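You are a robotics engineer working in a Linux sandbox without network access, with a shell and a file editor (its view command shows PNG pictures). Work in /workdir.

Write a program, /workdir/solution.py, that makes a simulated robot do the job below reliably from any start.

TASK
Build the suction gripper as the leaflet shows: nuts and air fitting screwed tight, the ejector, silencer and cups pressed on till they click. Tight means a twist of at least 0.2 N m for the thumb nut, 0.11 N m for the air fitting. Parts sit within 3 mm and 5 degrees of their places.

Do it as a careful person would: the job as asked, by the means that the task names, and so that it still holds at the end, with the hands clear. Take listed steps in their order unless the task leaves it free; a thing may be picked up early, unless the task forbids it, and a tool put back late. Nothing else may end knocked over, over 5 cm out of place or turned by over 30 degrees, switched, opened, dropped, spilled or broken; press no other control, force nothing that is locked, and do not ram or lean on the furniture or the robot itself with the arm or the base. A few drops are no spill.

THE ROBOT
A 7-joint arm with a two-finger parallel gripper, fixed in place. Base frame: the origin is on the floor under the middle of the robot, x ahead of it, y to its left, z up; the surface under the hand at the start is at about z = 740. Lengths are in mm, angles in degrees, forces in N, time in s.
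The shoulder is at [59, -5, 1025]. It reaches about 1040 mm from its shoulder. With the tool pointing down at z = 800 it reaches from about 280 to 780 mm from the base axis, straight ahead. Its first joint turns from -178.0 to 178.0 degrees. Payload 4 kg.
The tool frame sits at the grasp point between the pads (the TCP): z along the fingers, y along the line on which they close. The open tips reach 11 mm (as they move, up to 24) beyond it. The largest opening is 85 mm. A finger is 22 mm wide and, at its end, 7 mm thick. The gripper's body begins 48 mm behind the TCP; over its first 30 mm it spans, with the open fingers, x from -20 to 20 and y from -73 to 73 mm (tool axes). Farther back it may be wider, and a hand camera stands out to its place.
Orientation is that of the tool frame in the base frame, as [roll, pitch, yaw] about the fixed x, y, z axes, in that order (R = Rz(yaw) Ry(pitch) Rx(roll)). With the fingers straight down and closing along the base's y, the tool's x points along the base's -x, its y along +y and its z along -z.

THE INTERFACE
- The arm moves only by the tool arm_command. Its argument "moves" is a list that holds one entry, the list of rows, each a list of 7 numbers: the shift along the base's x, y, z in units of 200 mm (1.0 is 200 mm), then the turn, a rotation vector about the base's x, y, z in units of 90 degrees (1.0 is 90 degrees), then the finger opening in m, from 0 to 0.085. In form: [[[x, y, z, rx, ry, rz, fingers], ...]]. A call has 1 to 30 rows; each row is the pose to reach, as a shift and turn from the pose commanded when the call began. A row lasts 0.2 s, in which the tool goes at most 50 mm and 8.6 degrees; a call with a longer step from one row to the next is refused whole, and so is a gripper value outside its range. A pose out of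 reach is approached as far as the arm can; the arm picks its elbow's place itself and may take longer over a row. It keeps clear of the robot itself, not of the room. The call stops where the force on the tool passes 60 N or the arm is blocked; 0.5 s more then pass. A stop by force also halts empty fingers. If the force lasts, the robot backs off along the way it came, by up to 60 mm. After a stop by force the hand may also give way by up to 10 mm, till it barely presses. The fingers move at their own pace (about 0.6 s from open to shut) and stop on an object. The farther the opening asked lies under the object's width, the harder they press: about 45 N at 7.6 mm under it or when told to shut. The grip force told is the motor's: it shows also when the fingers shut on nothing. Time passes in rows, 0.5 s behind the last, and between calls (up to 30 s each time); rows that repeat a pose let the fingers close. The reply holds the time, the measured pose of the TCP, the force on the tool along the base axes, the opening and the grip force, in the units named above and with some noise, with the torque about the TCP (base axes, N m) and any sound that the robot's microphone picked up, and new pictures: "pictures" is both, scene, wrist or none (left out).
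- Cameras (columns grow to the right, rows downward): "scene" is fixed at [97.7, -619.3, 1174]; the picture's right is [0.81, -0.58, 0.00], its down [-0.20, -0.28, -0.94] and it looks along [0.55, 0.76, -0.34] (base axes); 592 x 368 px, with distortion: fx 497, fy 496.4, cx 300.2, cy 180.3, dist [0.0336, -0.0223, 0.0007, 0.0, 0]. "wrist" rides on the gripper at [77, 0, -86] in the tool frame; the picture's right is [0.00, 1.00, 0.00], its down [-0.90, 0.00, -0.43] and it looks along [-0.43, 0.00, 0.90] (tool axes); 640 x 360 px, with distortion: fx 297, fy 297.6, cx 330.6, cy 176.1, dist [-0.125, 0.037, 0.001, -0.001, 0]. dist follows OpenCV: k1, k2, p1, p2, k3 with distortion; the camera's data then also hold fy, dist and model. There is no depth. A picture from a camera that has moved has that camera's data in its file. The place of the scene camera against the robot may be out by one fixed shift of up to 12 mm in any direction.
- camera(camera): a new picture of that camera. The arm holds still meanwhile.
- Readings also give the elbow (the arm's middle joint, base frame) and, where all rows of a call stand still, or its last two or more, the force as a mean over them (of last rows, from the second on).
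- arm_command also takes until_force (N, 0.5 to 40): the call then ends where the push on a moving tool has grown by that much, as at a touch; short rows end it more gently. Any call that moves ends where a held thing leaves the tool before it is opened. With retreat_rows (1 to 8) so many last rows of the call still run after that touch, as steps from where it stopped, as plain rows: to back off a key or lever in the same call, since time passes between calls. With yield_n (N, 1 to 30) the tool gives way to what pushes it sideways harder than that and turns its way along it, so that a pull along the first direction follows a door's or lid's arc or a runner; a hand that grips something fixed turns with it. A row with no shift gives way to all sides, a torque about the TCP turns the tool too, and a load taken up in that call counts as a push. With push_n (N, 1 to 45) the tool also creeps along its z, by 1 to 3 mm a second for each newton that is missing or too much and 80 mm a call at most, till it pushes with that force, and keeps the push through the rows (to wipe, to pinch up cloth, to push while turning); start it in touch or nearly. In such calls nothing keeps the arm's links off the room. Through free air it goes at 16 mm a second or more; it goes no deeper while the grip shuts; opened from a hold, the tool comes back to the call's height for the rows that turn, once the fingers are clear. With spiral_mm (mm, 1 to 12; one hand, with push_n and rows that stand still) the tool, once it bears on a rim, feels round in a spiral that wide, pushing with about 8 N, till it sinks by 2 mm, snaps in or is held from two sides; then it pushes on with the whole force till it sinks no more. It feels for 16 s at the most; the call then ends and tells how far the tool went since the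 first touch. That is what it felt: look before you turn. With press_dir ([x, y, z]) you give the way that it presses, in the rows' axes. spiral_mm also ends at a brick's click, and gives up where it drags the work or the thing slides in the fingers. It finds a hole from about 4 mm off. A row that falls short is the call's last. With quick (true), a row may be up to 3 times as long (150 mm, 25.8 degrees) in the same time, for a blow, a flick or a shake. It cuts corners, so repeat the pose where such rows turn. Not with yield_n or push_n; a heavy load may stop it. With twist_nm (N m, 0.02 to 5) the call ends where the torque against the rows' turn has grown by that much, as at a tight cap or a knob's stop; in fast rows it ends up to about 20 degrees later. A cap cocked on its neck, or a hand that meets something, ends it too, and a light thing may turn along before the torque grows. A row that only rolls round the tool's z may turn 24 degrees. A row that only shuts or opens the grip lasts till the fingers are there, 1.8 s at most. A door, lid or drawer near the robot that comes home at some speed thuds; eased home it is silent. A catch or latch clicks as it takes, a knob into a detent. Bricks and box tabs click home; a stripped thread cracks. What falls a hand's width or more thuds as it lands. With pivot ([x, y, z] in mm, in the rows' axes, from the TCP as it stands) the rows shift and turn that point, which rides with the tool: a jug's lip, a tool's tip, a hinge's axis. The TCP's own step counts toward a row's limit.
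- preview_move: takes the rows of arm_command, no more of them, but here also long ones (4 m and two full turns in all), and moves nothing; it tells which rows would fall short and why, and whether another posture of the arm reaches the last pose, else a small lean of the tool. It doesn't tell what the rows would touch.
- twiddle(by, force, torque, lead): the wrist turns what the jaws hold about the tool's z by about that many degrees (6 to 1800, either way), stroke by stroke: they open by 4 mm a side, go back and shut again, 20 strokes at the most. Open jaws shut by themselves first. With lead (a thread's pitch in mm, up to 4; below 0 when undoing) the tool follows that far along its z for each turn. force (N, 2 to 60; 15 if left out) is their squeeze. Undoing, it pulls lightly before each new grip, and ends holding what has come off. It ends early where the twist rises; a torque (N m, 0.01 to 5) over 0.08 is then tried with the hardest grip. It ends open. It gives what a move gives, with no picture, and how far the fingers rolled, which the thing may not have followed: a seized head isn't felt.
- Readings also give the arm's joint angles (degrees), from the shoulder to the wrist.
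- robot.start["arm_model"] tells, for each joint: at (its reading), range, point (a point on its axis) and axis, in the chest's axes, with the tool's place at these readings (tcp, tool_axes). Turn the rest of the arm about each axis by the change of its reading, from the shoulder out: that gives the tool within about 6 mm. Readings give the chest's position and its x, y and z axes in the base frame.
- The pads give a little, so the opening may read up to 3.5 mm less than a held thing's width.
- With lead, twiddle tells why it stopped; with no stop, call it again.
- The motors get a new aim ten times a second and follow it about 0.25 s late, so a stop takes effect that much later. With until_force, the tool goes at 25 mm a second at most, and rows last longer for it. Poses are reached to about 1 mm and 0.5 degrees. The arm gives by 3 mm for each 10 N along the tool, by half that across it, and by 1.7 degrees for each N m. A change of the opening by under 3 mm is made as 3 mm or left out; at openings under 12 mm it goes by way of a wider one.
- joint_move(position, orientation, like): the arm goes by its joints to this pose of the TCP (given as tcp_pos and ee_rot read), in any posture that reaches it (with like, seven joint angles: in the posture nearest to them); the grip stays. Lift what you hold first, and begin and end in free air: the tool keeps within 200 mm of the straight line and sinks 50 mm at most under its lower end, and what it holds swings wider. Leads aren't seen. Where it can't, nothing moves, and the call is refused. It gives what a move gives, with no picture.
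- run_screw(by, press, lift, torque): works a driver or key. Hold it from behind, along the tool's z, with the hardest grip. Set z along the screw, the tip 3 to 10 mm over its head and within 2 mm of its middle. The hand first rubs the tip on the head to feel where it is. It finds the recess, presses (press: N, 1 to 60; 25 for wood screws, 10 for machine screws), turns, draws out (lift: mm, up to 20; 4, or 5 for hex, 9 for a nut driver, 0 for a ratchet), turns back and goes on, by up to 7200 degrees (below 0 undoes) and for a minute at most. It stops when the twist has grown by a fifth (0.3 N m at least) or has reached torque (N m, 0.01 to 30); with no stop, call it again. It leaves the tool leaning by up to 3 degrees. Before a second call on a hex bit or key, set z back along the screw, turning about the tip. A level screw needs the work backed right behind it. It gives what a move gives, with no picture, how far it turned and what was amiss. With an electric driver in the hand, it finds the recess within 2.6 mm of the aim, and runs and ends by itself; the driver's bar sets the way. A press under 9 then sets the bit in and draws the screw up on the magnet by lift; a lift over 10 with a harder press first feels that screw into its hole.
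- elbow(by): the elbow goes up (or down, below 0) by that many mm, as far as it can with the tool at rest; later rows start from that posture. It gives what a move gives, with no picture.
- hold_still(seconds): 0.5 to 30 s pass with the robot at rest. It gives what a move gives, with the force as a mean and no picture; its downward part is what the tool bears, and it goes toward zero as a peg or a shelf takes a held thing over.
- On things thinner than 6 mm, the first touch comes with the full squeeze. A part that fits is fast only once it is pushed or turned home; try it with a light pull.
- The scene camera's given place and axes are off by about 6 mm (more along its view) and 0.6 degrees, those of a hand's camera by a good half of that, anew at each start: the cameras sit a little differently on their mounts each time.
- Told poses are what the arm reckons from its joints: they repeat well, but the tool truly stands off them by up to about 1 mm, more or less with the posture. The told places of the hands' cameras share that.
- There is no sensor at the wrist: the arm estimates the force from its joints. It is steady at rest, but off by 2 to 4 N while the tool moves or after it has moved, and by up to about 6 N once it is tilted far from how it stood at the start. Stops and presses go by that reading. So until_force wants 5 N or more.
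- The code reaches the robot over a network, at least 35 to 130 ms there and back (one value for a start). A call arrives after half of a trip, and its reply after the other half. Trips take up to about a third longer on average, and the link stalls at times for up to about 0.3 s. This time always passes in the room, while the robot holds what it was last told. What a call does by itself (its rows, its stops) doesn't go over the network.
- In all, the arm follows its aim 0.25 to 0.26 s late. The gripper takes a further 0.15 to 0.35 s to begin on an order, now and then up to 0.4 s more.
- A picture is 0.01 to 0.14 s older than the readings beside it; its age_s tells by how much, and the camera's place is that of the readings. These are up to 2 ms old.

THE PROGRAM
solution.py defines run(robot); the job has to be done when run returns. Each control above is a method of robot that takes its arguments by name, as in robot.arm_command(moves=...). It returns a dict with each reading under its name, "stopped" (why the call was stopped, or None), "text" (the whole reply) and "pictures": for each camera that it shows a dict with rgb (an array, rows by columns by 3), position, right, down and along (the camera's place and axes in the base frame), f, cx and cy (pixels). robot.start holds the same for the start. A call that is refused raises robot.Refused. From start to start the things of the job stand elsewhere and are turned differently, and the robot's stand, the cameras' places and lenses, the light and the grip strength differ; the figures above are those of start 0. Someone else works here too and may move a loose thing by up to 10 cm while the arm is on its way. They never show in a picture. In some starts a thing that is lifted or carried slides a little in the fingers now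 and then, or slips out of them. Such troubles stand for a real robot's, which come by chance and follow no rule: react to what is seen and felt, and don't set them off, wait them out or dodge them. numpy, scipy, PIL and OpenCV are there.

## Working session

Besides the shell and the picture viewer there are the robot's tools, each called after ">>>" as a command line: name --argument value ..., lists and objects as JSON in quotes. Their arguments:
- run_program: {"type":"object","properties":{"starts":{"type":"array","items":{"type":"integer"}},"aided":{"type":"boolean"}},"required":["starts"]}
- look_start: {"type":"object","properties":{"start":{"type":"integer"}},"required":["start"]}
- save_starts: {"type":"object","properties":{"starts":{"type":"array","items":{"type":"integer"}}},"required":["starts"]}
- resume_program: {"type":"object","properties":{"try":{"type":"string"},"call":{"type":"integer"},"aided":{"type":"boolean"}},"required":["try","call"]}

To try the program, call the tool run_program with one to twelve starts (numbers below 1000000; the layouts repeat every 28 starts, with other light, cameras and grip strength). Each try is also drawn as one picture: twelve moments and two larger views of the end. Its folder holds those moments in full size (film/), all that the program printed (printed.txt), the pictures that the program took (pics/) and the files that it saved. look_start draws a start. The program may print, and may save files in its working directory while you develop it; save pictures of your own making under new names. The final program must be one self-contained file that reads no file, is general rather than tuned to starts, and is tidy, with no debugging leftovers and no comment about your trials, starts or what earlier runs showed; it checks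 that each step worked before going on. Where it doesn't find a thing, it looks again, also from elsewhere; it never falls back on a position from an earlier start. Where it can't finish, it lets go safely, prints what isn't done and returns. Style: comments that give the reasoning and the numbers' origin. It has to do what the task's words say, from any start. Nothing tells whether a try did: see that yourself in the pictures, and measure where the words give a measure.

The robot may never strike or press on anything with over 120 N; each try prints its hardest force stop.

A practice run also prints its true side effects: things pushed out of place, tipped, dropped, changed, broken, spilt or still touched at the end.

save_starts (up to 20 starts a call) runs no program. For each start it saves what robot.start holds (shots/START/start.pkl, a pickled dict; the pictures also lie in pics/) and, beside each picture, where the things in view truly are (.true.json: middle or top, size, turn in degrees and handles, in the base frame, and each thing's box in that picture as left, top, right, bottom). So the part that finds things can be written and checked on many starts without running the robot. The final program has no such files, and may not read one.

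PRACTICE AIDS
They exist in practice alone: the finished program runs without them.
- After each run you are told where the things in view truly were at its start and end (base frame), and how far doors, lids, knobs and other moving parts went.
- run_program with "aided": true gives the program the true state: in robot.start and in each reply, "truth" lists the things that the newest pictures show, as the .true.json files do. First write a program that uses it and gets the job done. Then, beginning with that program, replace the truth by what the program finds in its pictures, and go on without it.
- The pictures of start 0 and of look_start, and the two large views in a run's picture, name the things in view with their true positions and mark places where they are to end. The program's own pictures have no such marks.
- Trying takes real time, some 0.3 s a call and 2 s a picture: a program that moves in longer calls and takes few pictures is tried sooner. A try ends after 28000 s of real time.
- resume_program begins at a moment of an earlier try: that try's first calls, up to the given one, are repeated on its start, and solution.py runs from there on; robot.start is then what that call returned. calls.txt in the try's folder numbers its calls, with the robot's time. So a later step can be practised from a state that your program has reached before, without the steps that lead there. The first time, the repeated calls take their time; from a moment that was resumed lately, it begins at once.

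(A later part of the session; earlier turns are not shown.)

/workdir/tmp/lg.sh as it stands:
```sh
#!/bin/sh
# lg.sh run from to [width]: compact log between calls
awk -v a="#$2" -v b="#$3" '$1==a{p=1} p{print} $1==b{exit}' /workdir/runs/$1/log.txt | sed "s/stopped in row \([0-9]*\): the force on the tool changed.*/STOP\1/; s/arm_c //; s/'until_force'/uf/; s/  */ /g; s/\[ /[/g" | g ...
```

```bash
cd /workdir && cp -r src tmp/src_022; tmp/lg.sh 022_start147 160 230 170 | grep -v "plan_grasp\|in_the_way\|found\|choose" | cut -c1-150 | head -120
```

```text
 #160 t472.1 2 [632.6 -19.2 880.5] F [-0.3 -0.4 -1.9] w12.0 g40.2 
 #161 t478.8 30 {uf: 6} [632.9 -19.5 841.8] F [-0.4 0. -2.1] w12.0 g40.0 
 #162 t482.6 18 {uf: 6} [632.8 -19.4 827.8] F [-1.1 0.1 -1.8] w12.0 g39.9 STOP16
#163 t483.9 1 [633. -19.4 827.9] F [-0.8 0.1 -0.6] w24.4 g0.0 
#164 t485.5 5 [633.1 -18.9 888. ] F [-0.1 -0.6 -0.6] w24.4 g0.0 
=== STEP 10 fit thumb nut (-78, -21.5)
> fetch thumb nut 0.00
 #165 t491.7 20 [471.3 203.6 833.6] F [0.6 -0.5 -1.2] w85.1 g0.0 PIC 
 #166 t494.1 8 [522.4 323. 820.4] F [0.1 -0.4 -1.3] w85.1 g0.0 PIC 
 #167 t496.6 8 [392.9 314.4 833.4] F [0.3 0.5 0.1] w85.1 g0.0 PIC 
 #168 t502.5 19 [475.9 289.6 799. ] F [0.2 -0.4 0.7] w40.5 g0.0 
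 #169 t504.1 5 {uf: 9} [476.1 289.9 785. ] F [-0.3 -0.1 0. ] w40.5 g0.0 
 #170 t505.8 5 {uf: 8} [476.8 289.6 779.3] F [-0.9 0.2 0.2] w40.5 g0.1 
 #171 t507.4 1 [476.9 289.7 779.4] F [-0.7 0.3 0.3] w27.6 g39.7 
 #172 t508.7 3 [476.5 289.2 791.2] F [-0.4 -0.2 -1.9] w27.6 g39.8 
> hover thumb nut (-78, -21.5)
 #173 t512.6 14 [632.8 58.6 846.6] F [0.2 0.5 -0.5] w27.6 g39.9 PIC 
 slab [92 38] 1 [632.9 -18.1 798.2] yaw-90.49 tilt0.0 share0.52
 slab [95. 63.1] 1 [654.3 -18.7 788.2] yaw-90.54 tilt0.0 share0.58
< hover ([633.5 59.4 836.4],.)
> enter [633.5 59.4 836.4] (0.60,4) 6 True
 #174 t513.7 2 [633.2 59.1 846.4] F [-0.1 0.9 -0.8] w27.6 g40.0 
 #175 t517.1 15 {uf: 6} [633. 58.8 835.1] F [0.3 -0.4 0.6] w27.1 g40.0 STOP14
> screw thumb nut (-78, -21.5) [633.5 59.4 836.4]
 #176 t576.6 twidd {'by': 750, 'torque': 0.32, 'lead': 1.25} [633.2 58.8 833.1] F [0.7 -0.1 -0.6] w41.2 g0.0 Tz-0.09 yaw-105.1 {'fingers rolled': 750.
 #177 t577.6 2 [632.6 59.7 832.1] F [0.5 -0.4 -0.2] w41.2 g0.1 
 #178 t637.2 twidd {'by': 750, 'torque': 0.32, 'lead': 1.25} [632.8 58.8 829.9] F [0.3 0.1 -0.3] w41.2 g0.0 Tz-0.02 yaw-135.5 {'fingers rolled': 750.0
 #179 t638.2 2 [633.8 59.1 829.8] F [0.3 0.3 0.1] w41.2 g0.2 
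 #180 t705.9 twidd {'by': 750, 'torque': 0.32, 'lead': 1.25} [633.3 58.5 827.2] F [1.3 0.2 -0.4] w41.2 g0.1 Tz-0.02 yaw-43.0 {'fingers rolled': 669.0,
#181 t707.6 5 [632.5 57.8 872.7] F [0.2 0.4 -1.3] w41.2 g0.2 PIC 
 [thum 1.00]=== STEP 11 fit thumb nut (78, -21.5)
> fetch thumb nut 0.00
 #182 t711.0 11 [632.1 222. 831.5] F [0.7 0.8 -0.9] w85.1 g0.0 PIC 
 #183 t713.7 9 [730.6 350.8 913.6] F [-0.1 0.5 -0.6] w85.1 g0.1 PIC 
 #184 t716.7 11 [568.6 342.1 830.8] F [1.9 0.6 -0.8] w85.1 g0.0 PIC 
 #185 t722.6 21 [648.4 291.9 788.1] F [-0.9 0.7 -2.4] w40.5 g0.0 
 #186 t724.2 5 {uf: 9} [648.4 291.9 774.2] F [-2.3 -0.1 -1.4] w40.5 g0.0 
 #187 t726.0 5 {uf: 8} [648.7 291.9 768.4] F [-1.1 -0.2 -0.9] w40.5 g0.1 
 #188 t727.2 1 [648.7 291.8 768.4] F [-1.2 -0.3 -0.7] w27.1 g40.0 
 #189 t728.4 3 [648.3 292.1 781. ] F [-1.4 -0.5 -3.6] w27.1 g40.0 
 > put_down
 < plan_put_down <G1 [617. 229.3 775.8] lean50 yaw-60 w27/39 c1.7 d5.0>
 #190 t733.0 18 [616.9 228.7 785.4] F [2.6 2.3 -1.6] w27.1 g39.8 
 #191 t735.4 9 {uf: 6} [617.2 229.6 775.8] F [2.9 2.5 -0.1] w27.1 g40.1 
 #192 t736.7 1 [617.2 229.6 775.9] F [2.9 2.5 0.2] w39.1 g0.0 
 #193 t738.1 4 [617. 229.3 805.9] F [3.9 2.7 -1.2] w39.1 g0.1 
 < put_down [624.5 216.9 762.2]
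 #194 t740.5 elbow {'by': 300} [617.1 229.5 806.2] F [2.7 2.8 -0.5] w39.1 g0.1 {'out of reach, approached as far as the arm can': 'row 1'} 
 #195 t744.4 16 [598.2 133.4 838.8] F [-1. 0.5 0.3] w84.9 g0.1 PIC 
 #196 t746.9 8 [677. 237.7 824.8] F [-0.3 0.8 -0.6] w85.1 g0.0 PIC 
 #197 t749.3 8 [548.9 260.5 839.2] F [-0.7 1.2 -0.8] w84.9 g0.1 PIC 
 #198 t755.2 18 [623.9 217.5 798.9] F [0.7 0.5 1.7] w40.5 g0.1 
 #199 t756.8 5 {uf: 9} [624.5 216.5 785.4] F [0.8 0.2 0. ] w40.5 g0.0 
 #200 t758.6 6 {uf: 8} [624.3 216.9 779. ] F [1.4 0.4 0.1] w40.5 g0.0 
 #201 t759.9 1 [624.4 216.9 779.3] F [1.4 0.5 0.4] w28.1 g39.9 
 #202 t761.1 3 [623.9 216.8 791.7] F [0.4 0.6 -2.6] w28.1 g39.7 
> hover thumb nut (78, -21.5)
 #203 t765.5 16 [631.5 -96.6 846.5] F [0.5 0.7 -1.8] w28.1 g39.6 PIC 
 slab [92 38] 1 [633.4 -18.3 798.2] yaw-90.28 tilt0.0 share0.58
 slab [95. 63.1] 1 [654.7 -18.7 788.2] yaw-90.44 tilt0.0 share0.60
< hover ([632.6 -96.7 836. ],.)
> enter [632.6 -96.7 836. ] (0.60,4) 6 True
 #204 t766.5 2 [632.7 -96.3 846.1] F [0.7 0.5 -1.4] w28.1 g40.1 
 #205 t770.2 15 {uf: 6} [632.9 -96.6 829.8] F [-1.1 -0.2 -0.3] w28.1 g39.8 
 !! enter Mishap('the part does not find its seat')
PRINT Mishap: the part does not find its seat
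=== STEP 12 clear_up
> recover
 #206 t771.6 4 [633. -96.6 830. ] F [-1.2 -0. -0.2] w28.1 g40.3 
 #207 t773.5 6 [632.3 -96.6 855. ] F [0. 1. -2.6] w28.1 g39.8 
 > put_down 20
 < plan_put_down <G0 [624.3 216.5 779. ] lean0 yaw-75 w27/39 c1.7 d0.0>
 #208 t777.7 15 [624.6 215.9 809. ] F [0.2 0.6 -1.2] w28.1 g39.5 
 #209 t783.0 25 {uf: 6} [624.1 216.4 779.2] F [0.7 1. 1.6] w28.1 g39.9 STOP23
 #210 t784.2 1 [624. 216.3 779.1] F [0.7 1. 1.4] w38.9 g0.1 
 #211 t785.5 3 [624.1 216.3 809.7] F [-0.1 1.4 -1.9] w38.9 g0.0 
 < put_down [624.1 216.6 757.3]
< recover [624.1 216.6 757.3]
> audit
 #212 t789.3 14 [599.4 -117.2 962.3] F [1.4 1.3 -0.6] w85.1 g0.1 PIC 
 #213 t791.9 9 [765.8 -21.2 942.8] F [1. 1.4 -0.1] w85.1 g0.1 PIC 
 #214 t794.5 9 [604.7 82.8 962.2] F [0.4 0.4 -1.4] w85.1 g0.2 PIC 
 slab [92 38] 3 [633.2 -18.7 798.2] yaw-90.29 tilt0.0 share0.81
 slab [95. 63.1] 3 [654.3 -18.9 788.2] yaw-90.17 tilt0.0 share0.77
 [cup 0.00] [cup nan] [cup 0.00] [cup 0.00] [cup nan] [cup 0.00] [cup 0.00] [cup 0.00] [cup 0.00] [cup 0.00] [cup 0.00] [cup 0.00] [sile 0.10] [sile 0
 #215 t800.4 7 [625.1 75.5 999. ] F [-0.2 0.7 -0.9] w85.1 g0.0 PIC 
 #216 t802.0 elbow {'by': 300} [625. 75.8 999.3] F [0.3 1.1 -0.1] w85.1 g0.2 {'out of reach, approached as far as the arm can': 'row 1'} 
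 #217 t804.4 8 [748.8 265.8 994.7] F [1. 0.7 -0.4] w85.1 g0.1 PIC 
 #218 t807.2 10 [529.4 321.6 999.2] F [0.4 0.3 -0.1] w85.1 g0.1 PIC 
=== STEP 13 fit thumb nut (78, -21.5)
> fetch thumb nut 0.00
 #219 t813.2 11 [597.7 133.6 833.9] F [0.3 1.3 -0.7] w85.1 g0.0 PIC 
 #220 t815.6 8 [676.5 237.7 820. ] F [0.3 1. -0.6] w85.1 g0.1 PIC 
 #221 t818.0 8 [548.3 260.6 833.8] F [0.2 1.3 -0.6] w85.1 g0.1 PIC 
 #222 t824.2 18 [623.7 216.7 799.4] F [1.4 0.7 -0.4] w40.7 g0.1 
 #223 t825.8 5 {uf: 9} [624.4 216.6 785.2] F [0.7 0.6 -0.3] w40.7 g0.0 
 #224 t827.5 5 {uf: 8} [624.1 216.4 779. ] F [0.5 0.6 0.8] w40.7 g0.1 
 #225 t828.9 1 [624. 216.4 779.2] F [0.1 1. 0.2] w28.1 g39.8 
 #226 t830.2 3 [623.7 216.2 791.3] F [0.5 0.2 -0.9] w28.1 g39.7 
> hover thumb nut (78, -21.5)
 #227 t834.5 16 [632.5 -97.1 845.9] F [0.3 0.4 -0.6] w28.1 g39.8 PIC 
 slab [92 38] 1 [633. -18.5 798.2] yaw-90.01 tilt0.0 share0.64
 slab [95. 63.1] 1 [654.2 -19. 788.2] yaw-90.13 tilt0.0 share0.71
< hover ([632.6 -97.2 836. ],.)
> enter [632.6 -97.2 836. ] (0.60,4) 6 True
 #228 t835.6 2 [632.5 -97.1 845.6] F [0.1 0.7 -0.4] w28.1 g40.4 
 #229 t839.3 15 {uf: 6} [632.6 -97.5 829.8] F [1.8 0.8 -0.2] w28.1 g39.7 
 !! enter Mishap('the part does not find its seat')
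PRINT Mishap: the part does not find its seat
=== STEP 14 clear_up
> recover
 #230 t840.7 4 [632.6 -97.5 830. ] F [1.6 0.8 -0.2] w28.1 g40.0 
```

```bash
cd /workdir && ls && wc -l src/*.py
```

```text
__pycache__
build.sh
dev.sh
exp
pics
runs
shots
solution.py
src
start0
tmp
   122 src/10_geometry.py
   196 src/20_hand.py
   126 src/30_view.py
   169 src/40_slab.py
   280 src/50_part.py
   201 src/60_bench.py
   227 src/65_plan.py
   176 src/70_eyes.py
   165 src/80_fetch.py
   326 src/90_build.py
  1988 total
```

```bash
cd /workdir && cat src/90_build.py
```

```text
# ---------------------------------------------------------------- building the gripper

HANDLE = 12.0        # the width of the plate's handle


def next_tap(taps):
    """Where to try next for a part that bore on its seat's rim at these offsets from the mouth.
    The seat is likely within 1.2 mm of where it was seen, not within 0.7 mm of a spot that was
    tried, and on the side where the part sank deepest into the chamfer."""
    spots = level_grid((0, 0), (3.3, 3.3), 0.3, 0).reshape(-1, 3)
    gaps, heights = norm((spots[:, None] - taps)[..., :2]), taps[:, 2]
    return spots[np.argmin(0.35 * norm(spots) ** 2 + 3 * np.exp(-(gaps / 0.7) ** 2).sum(1)
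                           - 1.5 * np.minimum(gaps, 3) @ (heights - heights.mean()))]


class Builder(Fetcher):
    """Works through the leaflet. After any mishap it empties the hand, looks the work over and goes
    on with the first step that is not done."""

    def __init__(self, robot):
        super().__init__(robot)
        self.troubled = self.checked = self.plate_lost = False
        self.pulls = 0
        self.tries = defaultdict(int)        # by purpose: how often each pose of the hand was tried

    def pick(self, purpose, costs):
        """The index of the cheapest pose. Each one gets dearer with use, so a new try differs."""
        index = np.argmin(np.minimum(costs, 300) + 3 * self.tries[purpose])
        self.tries[purpose] += np.arange(len(costs)) == index
        return index

    def next_step(self):
        """The method to call next and its arguments, or None when the work is done and checked."""
        bench = self.bench
        if bench.clutter is None:
            return self.take_stock,
        if self.troubled:
            return self.clear_up,
        seat = next((seat for seat in SEATS if seat not in bench.mounted), None)
        if seat is None:
            return None if self.checked else (self.audit,)
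        if seat.kind not in (FILTER, STEM):
            if not bench.clamped:
                return self.fit_plate,
            if self.pulls < 3 and self.stretch(bench.manifold.frame, SEATS) > 0.98:
                return self.draw_near,
        return self.fit, seat

    def build(self):
        for _ in range(70):                  # a job without mishaps takes 20 steps
            step = self.next_step()
            if step is None:
                return
            self.checked = False
            try:
                step[0](*step[1:])
            except Mishap as mishap:
                print(f"Mishap: {mishap}")
                self.troubled = self.bench.clutter is not None
        raise Unfinished("there were too many mishaps")

    def clear_up(self):
        """Empties the hand and finds out how things stand after a mishap."""
        bench = self.bench
        place = self.recover()
        if self.plate_lost:
            self.find_plate()
            off = norm(bench.plate.frame.origin - bench.plate_home().origin)
            bench.clamped = off < 2.5 and angle(bench.plate.frame.axes[:, 2], UP) < 1.5
            self.plate_lost = False
        self.audit()
        self.inspect(place, 330)
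        self.troubled = False

    def audit(self):
        """Looks the work over from three sides and corrects the record of what is fitted."""
        bench = self.bench
        for distance in (250, 340, 420):
            views = self.look_round(bench.manifold.at((0, 0), 15), distance)
            if bench.find_manifold(views) or bench.search_manifold(views):
                break
        else:
            raise Unfinished("the manifold is no longer found")
        record, found = list(bench.mounted), bench.find_parts(views, bench.manifold.frame.origin, 0.5 * distance)
        for index, seat in reversed(list(enumerate(SEATS))):
            if (any(later.place == seat.place and later in bench.mounted for later in SEATS[index + 1:])
                    or seat.kind in (FILTER, STEM) and bench.over_manifold(bench.plate.frame.origin)):
                continue                     # hidden under a later part or the plate
            mouth = bench.manifold.at(seat.place, seat.mouth)
            seen = np.nan_to_num([seat.part(bench.manifold).showing(view) for view in views])
            there = seen.max() > 0.15 and all(part.distance(mouth) > 4 for part in found if part.kind is seat.kind)
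            if seat in bench.mounted and not there:
                bench.mounted.remove(seat)
            elif seat.kind is FILTER and seat not in bench.mounted and there and np.median(seen) > 0.15:
                bench.mounted.append(seat)   # it slipped out right over its bore
        if bench.mounted != record:
            bench.follow_manifold()
            bench.find_parts(views, bench.manifold.frame.origin, 0.5 * distance)
        self.checked = True

    def stretch(self, manifold, seats):
        """How straight the arm has to be to hold an upright hand over these seats."""
        places = manifold.to_base([[*seat.place, seat.mouth + 45] for seat in seats])
        return self.arm.posture(places, hand_down(np.zeros(len(places))))[0].max()

    # ------------------------------------------------------------ the small parts

    def fit(self, seat):
        """Fetches a part, fits it, and checks in a picture that it stayed in its seat."""
        bench = self.bench
        # What is only set into its bore can be set in by a leaning hand, which reaches 80 mm farther.
        far = seat.kind in (FILTER, STEM) and self.stretch(bench.manifold.frame, [seat]) > 0.98
        self.fetch(seat.kind, 15.0 if far else 0.0)
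        clicks = self.arm.clicks
        mouth, rot = self.hover(seat)
        # Push fits have little play, but a firmer touch lets their chamfers guide them.
        self.enter(mouth, rot, seat.entry, 12 if seat.clicks else 6, seat.bottoms)
        if seat.thread:
            self.screw(seat, mouth)
        if seat.clicks:
            self.press(seat, mouth, clicks)
        self.release(max(self.grasp.opening, self.arm.opening), 45, rest=2, picture=True)
        bench.mounted.append(seat)
        bench.follow_manifold()
        part, view = bench.fitted[-1], self.view()
        # A filter that is stuck in the mouth of its bore shows 20 mm higher.
        stuck = seat.kind is FILTER and Part(FILTER, part.centre + 20 * UP, UP).showing(view) > 0.7
        if stuck or not part.showing(view) > 0.25:
            self.audit()

    def hover(self, seat):
        """Carries the held part over its seat and looks where that is now. Returns the hand's pose
        at which the part is at the seat's mouth."""
        arm, bench, foot = self.arm, self.bench, self.held.at(0)
        rot = turns_that_align(self.held.axis, UP, heading(np.arange(0, 360, 15)))
        pos = bench.manifold.at(seat.place, seat.home if seat.bottoms else seat.mouth - seat.entry[1]) - rot @ foot
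        room = Room(arm, bench, pos[0])
        cramped = 99 + np.minimum(room.reach_cost(pos, rot), 99)     # still better than out of reach
        cost = np.minimum(room.cost(pos, rot, self.grasp.width, self.grasp.opening), cramped)
        rot = rot[self.pick(seat, cost + 0.004 * norm(turn_vector(rot @ arm.rot.T)))]
        self.carry(bench.manifold.at(seat.place, seat.mouth + 10) - rot @ foot, rot, rest=3, picture=True)
        # Little of the manifold shows from here, so the touch has the last word.
        if not bench.find_manifold([self.view()], [arm.tool.to_base(self.load)], least=0.4):
            raise Mishap("the manifold is not where it was")
        return bench.manifold.at(seat.place, seat.mouth) - rot @ foot, rot

    def enter(self, mouth, rot, entry, force=6, bottoms=True):
        """Lowers what is held at one spot after another round a pose, until it gets as deep under
        it as `entry` says. What `bottoms` there is sent deeper, so that its stop is felt."""
        arm, aim, taps = self.arm, mouth, []
        for _ in range(18):
            arm.line([*aim[:2], arm.aim.origin[2]], rot)
            arm.line(aim - (entry[1] + 2 if bottoms else entry[1] - 0.5) * UP, rot, step=1.3, rest=2, until_force=force)
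            self.check_grip()
            depth = mouth[2] - arm.pos[2]
            if arm.fell_short or depth < -4 or (bottoms and depth > entry[1]):
                break
            if depth > entry[0]:
                return
            taps.append(arm.pos - mouth)
            aim = mouth + next_tap(np.array(taps))
            arm.line([*arm.aim.origin[:2], max(mouth[2], arm.pos[2]) + 3], step=6)
        raise Mishap("the part does not find its seat")

    def screw(self, seat, mouth):
        """Turns the part until the twist rises. It is home only if that takes about the turns that
        the thread is long. The hand drifts during the strokes, so it is set back between calls."""
        arm = self.arm
        pitch, tight = seat.thread
        start, turned, stalls = arm.aim.origin, 0.0, 0
        needed = 360 * (seat.mouth - seat.home - 2) / pitch
        self.held, self.load = None, np.zeros((0, 3))
        while turned < 1.5 * needed + 900 and stalls < 3:
            # The arm's reading of the twist scatters by 0.05 N m, so it asks for well over what is
            # tight; for less only where the thread must have ended and the pads slip.
            arm.call("twiddle", by=750, torque=tight + (0.12 if turned < needed + 500 else 0.05), lead=pitch)
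            arm.opening, reason = arm.width, arm.stopped or ""
            turned += arm.reply.get("fingers rolled", 0)
            if "torque asked" in reason and turned > 0.7 * needed:
                return
            stalls += bool(reason) or arm.reply.get("fingers rolled", 0) < 30
            arm.line([*start[:2], max(start[2] - pitch * turned / 360, mouth[2] - seat.mouth + seat.home)])
        if "torque asked" in reason:         # cocked on its thread: take it off again
            arm.call("twiddle", by=-min(turned + 360, 1800), lead=-pitch)
            arm.opening = 0.0
        raise Mishap("the thread does not take")

    def press(self, seat, mouth, clicks):
        """Pushes ever harder until the part clicks. Beyond 34 N it would slide in the fingers."""
        arm = self.arm
        for force in (14, 18, 22, 26, 30, 34):
            if arm.clicks == clicks:
                arm.shift(0, rest=10, push_n=force)
                self.check_grip()
        arm.shift(0, rest=6, push_n=2)
        home = abs(mouth[2] - arm.pos[2] - (seat.mouth - seat.home)) < 3
        if arm.clicks == clicks and (arm.shift(4 * UP, step=0.7, rest=2, until_force=6) or not home):
            raise Mishap("the part does not click")

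    # ------------------------------------------------------------ the plate

    def find_plate(self):
        """Looks at the plate from close by, and searches ever wider if it is not where it was."""
        bench, plate = self.bench, self.bench.plate
        heights = bench.level + np.array([20, 60, 100])       # on the board, on the manifold, on the stems
        for search in ["nearby", *SEARCHES, None]:
            views = [self.look(plate.frame.origin, (side, -48, 200)) for side in (-76, 76)]
            before = plate.frame
            if plate.fit(views, (5, 5, 5, 10, 10, 5), (7, 5, 3, 2, 1.2)) > 0.6:
                return
            plate.frame = before
            if search == "nearby":
                plate.locate(self.look_round(before.origin, 380), before.origin, (240, 240), heights, PLATE_DOUBT)
            elif search:
                plate.locate(self.survey(*search), bench.board.frame.origin, (360, 480), heights, PLATE_DOUBT)
        raise Unfinished("the plate was not found")

    def grip_handle(self):
        """Takes the handle by its long sides. The hand may slant along it, where the arm's reach or
        the room needs that at the plate or over the manifold."""
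        arm, bench = self.arm, self.bench
        slants = np.repeat([0, -10, 10, -20, 20], 2)
        holds = hand_down(np.resize([0.0, 180.0], len(slants)), 0.0) @ turn(np.outer(slants, [0, 1, 0]))
        grips = np.outer(4 + 11 * np.abs(holds[:, 0, 2]), UP) - tip_reach(HANDLE) * holds[:, :, 2]

        def costs(frame):
            room = Room(arm, bench, frame.origin, leave_out=(bench.plate,))
            return room.cost(frame.to_base(grips), frame.axes @ holds, HANDLE, HANDLE + 12)

        plate, home = bench.plate.frame, bench.plate_home()
        there = np.minimum(np.minimum(*map(costs, home.both_ways())), 99)
        k = self.pick(bench.plate, costs(plate) + there + 0.2 * np.abs(slants))
        self.approach(Grasp(plate.to_base(grips[k]), plate.axes @ holds[k], HANDLE, HANDLE + 14, 0))
        self.shut()

    def fit_plate(self):
        """Carries the plate by its handle onto the stems."""
        arm, bench, plate = self.arm, self.bench, self.bench.plate
        self.find_plate()
        self.grip_handle()
        taken_at, held = arm.aim, arm.tool.to_local_frame(plate.frame)
        faces = np.vstack([level_grid((0, 0), plate.half, 4, height).reshape(-1, 3) for height in (0, -6)])
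        self.load, plate.frame = held.to_base(faces), Frame(np.zeros(3), np.eye(3))      # off the map
        try:
            arm.shift(15 * UP, step=6)
            self.lay_plate(held)
        except Mishap:
            if arm.width > 3:                # still in the hand: back to where it lay
                with suppress(Mishap):
                    arm.line([*arm.aim.origin[:2], max(arm.pos[2], bench.manifold.frame.origin[2] + 100)], step=5)
                    self.go(taken_at.origin + 25 * UP, taken_at.axes)
                    arm.line(taken_at.origin, step=2.5, until_force=7)
            plate.frame, self.plate_lost = arm.tool.to_base_frame(held), True
            raise
        bench.clamped = True
        bench.follow_manifold()
        self.release(HANDLE + 12, 60)

    def lay_plate(self, held):
        """Brings the plate over the stems' tips, looks at it and the manifold in one picture, and
        lowers it until it lies on the stems' flanges."""
        arm, bench = self.arm, self.bench
        manifold, in_hand = bench.manifold, new_plate()

        def hand_poses(height):
            axes = np.array([way.axes for way in manifold.frame.both_ways()]) @ held.axes.T
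            return manifold.at(PLATE_PLACE, height) - axes @ held.origin, axes

        pos, rot = hand_poses(64)            # its underside is then 10 mm over the tips
        way = Room(arm, bench, pos[0]).reach_cost(pos, rot).argmin()
        self.carry(pos[way], rot[way], rest=3, picture=True)
        view = self.view()
        in_hand.frame = arm.tool.to_base_frame(held)
        if (in_hand.fit([view], (3, 3, 0.3, 1, 1, 2)) < 0.45
                or not bench.find_manifold([view], in_hand.bodies(), least=0.4)):
            raise Mishap("the plate or the manifold is not where it should be")
        # One picture tells the plate's place and yaw in the hand well, but not its tilt.
        held = arm.tool.to_local_frame(Frame(in_hand.frame.origin, yawed(in_hand.frame.yaw)))
        pos, rot = hand_poses(PLATE_HOME[2])
        self.enter(pos[way] + 47 * UP, rot[way], (45, 50))     # 47 mm up, it is just over the tips

    def draw_near(self):
        """Screwing and pressing need an upright hand. Where that does not reach all seats, the manifold
        is drawn nearer by the plate's handle, as little as will do and where there is room."""
        arm, bench = self.arm, self.bench
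        self.pulls += 1
        before = bench.manifold.frame
        relief = Relief(bench, before.origin, (260, 260), 2, bench.loose, [bench.board])
        flat = np.abs(relief.heights - bench.board.frame.origin[2]) < 1.5
        space = 2 * cv2.distanceTransform(flat.astype(np.uint8), cv2.DIST_L2, 5)
        base = level_grid((0, 0), bench.manifold.half + 1, 8, 0).reshape(-1, 3)

        def cost(step):
            gaps = np.hstack([space[relief.cells(before.nudged(share * step).to_base(base))] for share in (0.6, 1)])
            stretch = self.stretch(before.nudged(step), SEATS)
            return (norm(step) / 10 + 15 * ramp(gaps.min(), 12, 0) + 0.3 * np.sum(ramp(gaps, 25, 0) ** 2)
                    + 6 * ramp(stretch, 0.955, 0.978) + 400 * ramp(stretch, 0.978, 1.1))

        after = before.nudged(min((np.array([x, y, 0, 0, 0, yaw]) for x in range(-112, 1, 7) for y in range(-49, 50, 7)
                                   for yaw in range(-24, 25, 12)), key=cost))
        self.grip_handle()
        goal, held = after.to_base_frame(before.to_local_frame(arm.aim)), arm.tool.to_local_frame(before)
        arm.line(goal.origin, goal.axes, step=2.5, rest=2, until_force=25)
        after = arm.tool.to_base_frame(held)
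        bench.manifold.frame = Frame([*after.origin[:2], before.origin[2]], yawed(after.yaw))
        bench.follow_manifold()
        self.release(HANDLE + 12, 60)
        self.audit()


def run(robot):
    builder = Builder(robot)
    try:
        builder.build()
        print("The suction gripper is built.")
    except Exception as trouble:             # whatever the cause, it reports, lets go and returns
        bench = builder.bench
        left = [seat.kind.name for seat in SEATS if seat not in bench.mounted] + ["plate"] * (not bench.clamped)
        print(f"Not finished: {trouble}. Not fitted: {', '.join(left) or 'nothing'}.")
    finally:
        with suppress(Mishap):
            if builder.grasp:
                builder.recover()
            builder.go_home()
```

```bash
cd /workdir && cat src/10_geometry.py src/20_hand.py
```

```text
"""Builds the suction gripper in the leaflet's order: filters, stems, plate, thumb nuts, air fitting,
ejector, silencer, cups.

The hand camera is calibrated on the manifold, and a survey maps the board, the plate, the small parts
and the larger things round them. Each part is looked at again from close by, stood up on the board if
it lies, taken from above and lowered into its seat with light touches. Threads are turned until the
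twist rises, push fits are pressed until they click. A step that fails leads to a new look at the work
and another try.

Lengths are in mm, angles in degrees, forces in N and torques in N m.
"""
from collections import defaultdict
from contextlib import suppress
from functools import cache

import cv2
import numpy as np
from scipy.spatial.transform import Rotation, Slerp

UP = np.array([0.0, 0.0, 1.0])


class Unfinished(Exception):
    """A step that could not be done."""


class Mishap(Exception):
    """Something that calls for a new look and a new try."""


# ---------------------------------------------------------------- geometry

def unit(v):
    v = np.asarray(v, float)
    return v / np.maximum(np.linalg.norm(v, axis=-1, keepdims=True), 1e-12)


def norm(v):
    return np.linalg.norm(v, axis=-1)


def wrap(degrees):
    return (degrees + 180.0) % 360.0 - 180.0


def angle(a, b):
    return np.degrees(np.arccos(np.clip(np.sum(unit(a) * unit(b), -1), -1, 1)))


def turn(rotvec):
    """Rotation matrix of a rotation vector in degrees."""
    return Rotation.from_rotvec(rotvec, degrees=True).as_matrix()


def turn_vector(matrix):
    return Rotation.from_matrix(matrix).as_rotvec(degrees=True)


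def yawed(degrees):
    return turn(np.multiply.outer(degrees, UP))


def heading(degrees):
    a = np.radians(degrees)
    return np.stack([np.cos(a), np.sin(a), 0 * a], -1)


def bearing(v):
    return np.degrees(np.arctan2(v[..., 1], v[..., 0]))


def shortest_turn(a, b):
    """Rotation vector that takes direction a to direction b."""
    return unit(np.cross(a, b)) * angle(a, b)[..., None]


def basis(axis):
    """Two unit vectors across an axis."""
    helper = np.where(np.abs(axis[..., 2:3]) < 0.7, UP, [1.0, 0.0, 0.0])
    first = unit(np.cross(helper, axis))
    return first, np.cross(axis, first)


def hand_down(yaw, lean=0.0):
    """Fingers down with the camera towards `yaw`; a lean swings the fingers that way."""
    return yawed(yaw) @ turn([0.0, -lean, 0.0]) @ np.diag([1.0, -1.0, -1.0])


def lean_and_yaw(rot):
    """Splits a tool orientation into a lean (rotation vector) of an upright hand and its yaw."""
    lean = shortest_turn(-UP, rot[:, 2])
    return lean, bearing(turn(-lean) @ rot[:, 0])


class Frame:
    """A rigid pose: origin and axes in the base frame."""

    def __init__(self, origin, axes):
        self.origin, self.axes = np.array(origin, float), np.array(axes, float)

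    def to_base(self, points):
        return np.asarray(points, float) @ self.axes.T + self.origin

    def to_local(self, points):
        return (np.asarray(points, float) - self.origin) @ self.axes

    def nudged(self, step):
        """Shifted by step[:3] (mm) and turned by step[3:] (degrees), in base axes."""
        return Frame(self.origin + step[:3], turn(step[3:]) @ self.axes)

    def both_ways(self):
        return [self, Frame(self.origin, self.axes @ yawed(180))]

    def to_local_frame(self, frame):
        return Frame(self.to_local(frame.origin), self.axes.T @ frame.axes)

    def to_base_frame(self, frame):
        return Frame(self.to_base(frame.origin), self.axes @ frame.axes)

    @property
    def yaw(self):
        return bearing(self.axes[:, 0])


# ---------------------------------------------------------------- the hand and the arm

STRETCH = (0.345, 0.988)     # the usable distance from shoulder to wrist, as a share of the straight arm


def tip_reach(opening):
    """How far the finger tips stand beyond the TCP: 11 mm open, 24 mm shut. Each pad swings
    on a 57.5 mm link whose pivot is 5.7 mm off the middle."""
    return np.sqrt(57.5 ** 2 - (opening / 2 - 5.7) ** 2) - 33.2


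def hand_boxes(opening):
    """The hand as boxes (x0, x1, y0, y1, z0, z1) in the tool frame, measured in side views."""
    h, t = opening / 2, tip_reach(opening)
    knuckle = max(h + 33, 66)
    finger = [(-11, 11, h, h + 7.5, t - 38, t),                      # pad
              (-10, 10, h + 7, h + 13, t - 38, t - 12),              # its backing
              (-14, 14, h + 2, h + 21, t - 46, t - 37),              # finger joint
              (-15, 15, h + 2, h + 31, t - 58, t - 43),
              (-20, 20, h + 2, (h + 33 + knuckle) / 2, t - 76, t - 56),
              (-20, 20, 10, knuckle + 2, -100, t - 74)]              # links
    mirrored = [(x0, x1, -y1, -y0, z0, z1) for x0, x1, y0, y1, z0, z1 in finger]
    return np.array(finger + mirrored + [
        (-20, 20, -38, 38, -100, -48),                               # palm
        (-39, 39, -39, 39, -250, -94),                               # motor
        (-50, 50, -50, 50, -360, -250),                              # wrist
        (-60, -36, -20, 20, -125, -76),                              # box opposite the camera
        (38, 102, -24, 24, -128, -88), (78, 100, -24, 24, -90, -80),  # camera and its bracket
        (36, 82, -45, 45, -178, -136)], float)                       # the arm's vision module


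def box_corners(box):
    return np.array([(x, y, z) for x in box[:2] for y in box[2:4] for z in box[4:]])


def hand_points(opening, spacing=1.0):
    """Points on the faces of the hand's boxes, closest at the finger tips."""
    points = []
    for box in hand_boxes(opening):
        gap = spacing * np.interp(tip_reach(opening) - box[5], [0, 100, 250], [4, 11, 25])
        lines = [np.linspace(a, b, int((b - a) / gap) + 2) for a, b in box.reshape(3, 2)]
        block = np.stack(np.meshgrid(*lines), -1).reshape(-1, 3)
        on_face = (block == box[::2]).any(1) | (block == box[1::2]).any(1)
        points.append(block[on_face & ((block[:, 2] > -180) | (box[5] < -180))])
    return np.vstack(points)


class Arm:
    """The robot's calls, in absolute poses."""

    def __init__(self, robot):
        self.robot, self.clicks = robot, 0
        self.read(robot.start)
        self.aim = self.tool
        self.opening = min(85.0, self.width)     # what the rows ask of the fingers; 0 is the full grip
        model = robot.start["arm_model"]
        joints = np.array(model["point"]) + robot.start["chest position"]
        self.shoulder = np.array([joints[0, 0], joints[0, 1], joints[1, 2]])
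        self.upper_arm = norm(joints[3] - joints[1])
        self.forearm = norm(joints[5] - joints[3])
        self.hand = norm(self.pos - joints[5])

    def read(self, reply):
        self.reply = reply
        self.pos = np.array(reply["tcp_pos"], float)
        self.rot = Rotation.from_euler("xyz", reply["ee_rot"], degrees=True).as_matrix()
        self.width = reply["grip_width"]
        self.force = np.array(reply.get("mean force", reply["wrist_force"]), float)
        self.clicks += any(sound in str(reply.get("heard")) for sound in ("snap", "click"))
        self.joints = np.array(reply["joint angles"], float)
        self.fell_short = any(key.startswith("out of reach") for key in reply)
        self.stopped = reply["stopped"] or ("a pose is out of reach" if self.fell_short else None)

    def call(self, control, **arguments):
        try:
            self.read(getattr(self.robot, control)(**arguments))
        except self.robot.Refused as refusal:
            raise Mishap(f"the robot refused a call: {refusal}") from refusal
        self.aim = self.tool

    def unwind(self, pos, rot):
        """Goes by the joints to a pose in the posture that all the planning counts on: the arm in
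        one upright plane with the elbow on top."""
        self.call("joint_move", position=pos.tolist(),
                  orientation=Rotation.from_matrix(rot).as_euler("xyz", degrees=True).tolist(),
                  like=[float(bearing(pos - self.shoulder)), 20, 0, 90, 0, 60, 0])

    def posture(self, pos, rot):
        """With the elbow up: the arm's stretch (1 is straight), the wrist's bend and the last
        joint's angle. Takes arrays of poses."""
        reach = pos - self.hand * rot[..., 2] - self.shoulder
        stretch = norm(reach) / (self.upper_arm + self.forearm)
        along = unit(reach)
        span = np.minimum(stretch, 0.999)[..., None] * (self.upper_arm + self.forearm)
        run = (self.upper_arm ** 2 - self.forearm ** 2 + span ** 2) / (2 * span)
        rise = np.sqrt(np.maximum(self.upper_arm ** 2 - run ** 2, 0))
        forearm = unit((span - run) * along - rise * unit(UP - along[..., 2:] * along))
        hinge = np.cross(forearm, rot[..., 2])
        side = np.where(np.sum(hinge * np.cross(UP, along), -1) < 0, -1.0, 1.0)
        hinge = hinge * side[..., None]
        roll = np.arctan2(np.sum(hinge * rot[..., 0], -1), -np.sum(hinge * rot[..., 1], -1))
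        return stretch, side * angle(forearm, rot[..., 2]), np.degrees(roll)

    def reaches(self, pos, rot):
        """Whether poses lie well inside the ranges of the elbow and the two last joints, which end
        at a stretch of 0.33, at a bend of 117 degrees and at a roll of 175."""
        stretch, bend, roll = self.posture(pos, rot)
        return (stretch > STRETCH[0]) & (stretch < STRETCH[1]) & (bend > 12) & (bend < 112) & (np.abs(roll) < 158)

    def follow(self, poses, rest=1, picture=False, **options):
        """Runs through the poses, one row each, and rests for some rows on the last one. A call takes
        30 rows and under half a turn. Returns False where the robot stopped on the way."""
        poses = poses + [poses[-1]] * rest
        while poses:
            aim, rows = self.aim, []
            while poses and len(rows) < 30 and norm(turn_vector(poses[0][1] @ aim.axes.T)) < 165:
                last = Frame(*poses.pop(0))
                rows.append([*(last.origin - aim.origin) / 200, *turn_vector(last.axes @ aim.axes.T) / 90,
                             self.opening / 1000])
            self.call("arm_command", moves=[np.array(rows).tolist()],
                      pictures="wrist" if picture and not poses else "none", **options)
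            if self.stopped:
                if "on the row's line" in self.stopped:
                    way = unit(last.origin - aim.origin)
                    self.keep_aim(Frame(aim.origin + way * (way @ (self.pos - aim.origin)), last.axes))
                return False
            self.keep_aim(last)
        return True

    def keep_aim(self, aim):
        """Rows count from the commanded pose, round which the tool scatters by 0.4 mm. Answering
        that scatter in full would double it, so only a quarter of each miss is taken over."""
        miss = np.concatenate([self.pos - aim.origin, turn_vector(self.rot @ aim.axes.T)])
        if norm(miss) < 2.5:
            self.aim = aim.nudged(miss / 4)

    def line(self, pos, rot=None, step=45.0, **options):
        """A straight move in rows of at most `step` mm and 8 degrees."""
        aim = self.aim
        shift = np.asarray(pos, float) - aim.origin
        twist = np.zeros(3) if rot is None else turn_vector(rot @ aim.axes.T)
        count = max(1, int(np.ceil(max(norm(shift) / step, norm(twist) / 8))))
        return self.follow([(aim.origin + shift * k / count, turn(twist * k / count) @ aim.axes)
                            for k in range(1, count + 1)], **options)

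    def shift(self, by, **options):
        return self.line(self.aim.origin + by, **options)

    def route(self, end_pos, end_rot):
        """The level stretch of a way to a pose. It swings round the shoulder, so that the wrist
        never comes nearer than at the ends, and the hand turns the way that keeps the last joint
        inside its range."""
        ends = []
        for pos, rot in ((self.pos, self.rot), (end_pos, end_rot)):
            side = bearing(pos - self.shoulder)
            lean, yaw = lean_and_yaw(yawed(-side) @ rot)
            ends.append(np.array([side, norm((pos - self.shoulder)[:2]), pos[2], *lean, yaw]))
        roll = self.joints[6]
        roll += wrap(self.posture(self.pos, self.rot)[2] - roll)
        wanted = self.posture(end_pos, end_rot)[2] - roll
        ends[1][6] = ends[0][6] + wanted + wrap(ends[1][6] - ends[0][6] - wanted)
        side, radius, height, *lean, yaw = np.linspace(*ends, 25).T
        pos = self.shoulder * [1, 1, 0] + radius[:, None] * heading(side) + height[:, None] * UP
        return pos, yawed(side) @ turn(np.column_stack(lean)) @ hand_down(yaw)

    def within_reach(self, pos, rot):
        """Poses drawn towards the shoulder or away from it as far as the elbow needs."""
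        reach = pos - self.hand * rot[..., 2] - self.shoulder
        spans = np.array(STRETCH)[:, None] * (self.upper_arm + self.forearm)
        nearest, farthest = np.sqrt(np.maximum(spans ** 2 - reach[:, 2] ** 2, 0))
        level = reach * [1, 1, 0]
        return pos + unit(level) * (np.clip(norm(level), nearest, farthest) - norm(level))[:, None]

    def along(self, lines, **options):
        """Runs along lines of poses in rows that are as long as allowed (50 mm, 8.6 degrees).
        Where one line meets the next it rests for a row, so as not to cut the corner."""
        poses = [(self.aim.origin, self.aim.axes)]
        for pos, rot in lines:
            pos, rot = np.vstack([poses[-1][0], pos]), Rotation.from_matrix([poses[-1][1], *rot])
            rows = np.maximum(norm(np.diff(pos, axis=0)) / 42, np.degrees((rot[1:] * rot[:-1].inv()).magnitude()) / 8)
            time = np.concatenate([[0], np.cumsum(rows + 1e-6)])
            if time[-1] > 0.01:
                ticks = np.linspace(0, time[-1], int(time[-1]) + 2)
                places = np.column_stack([np.interp(ticks, time, p) for p in pos.T])
                poses += zip(places, Slerp(time, rot)(ticks).as_matrix())
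        return self.follow(poses[2:] or poses, **options)

    def set_fingers(self, opening, **options):
        self.opening = opening
        return self.shift(0, rest=0, **options)

    @property
    def tool(self):
        return Frame(self.pos, self.rot)
```

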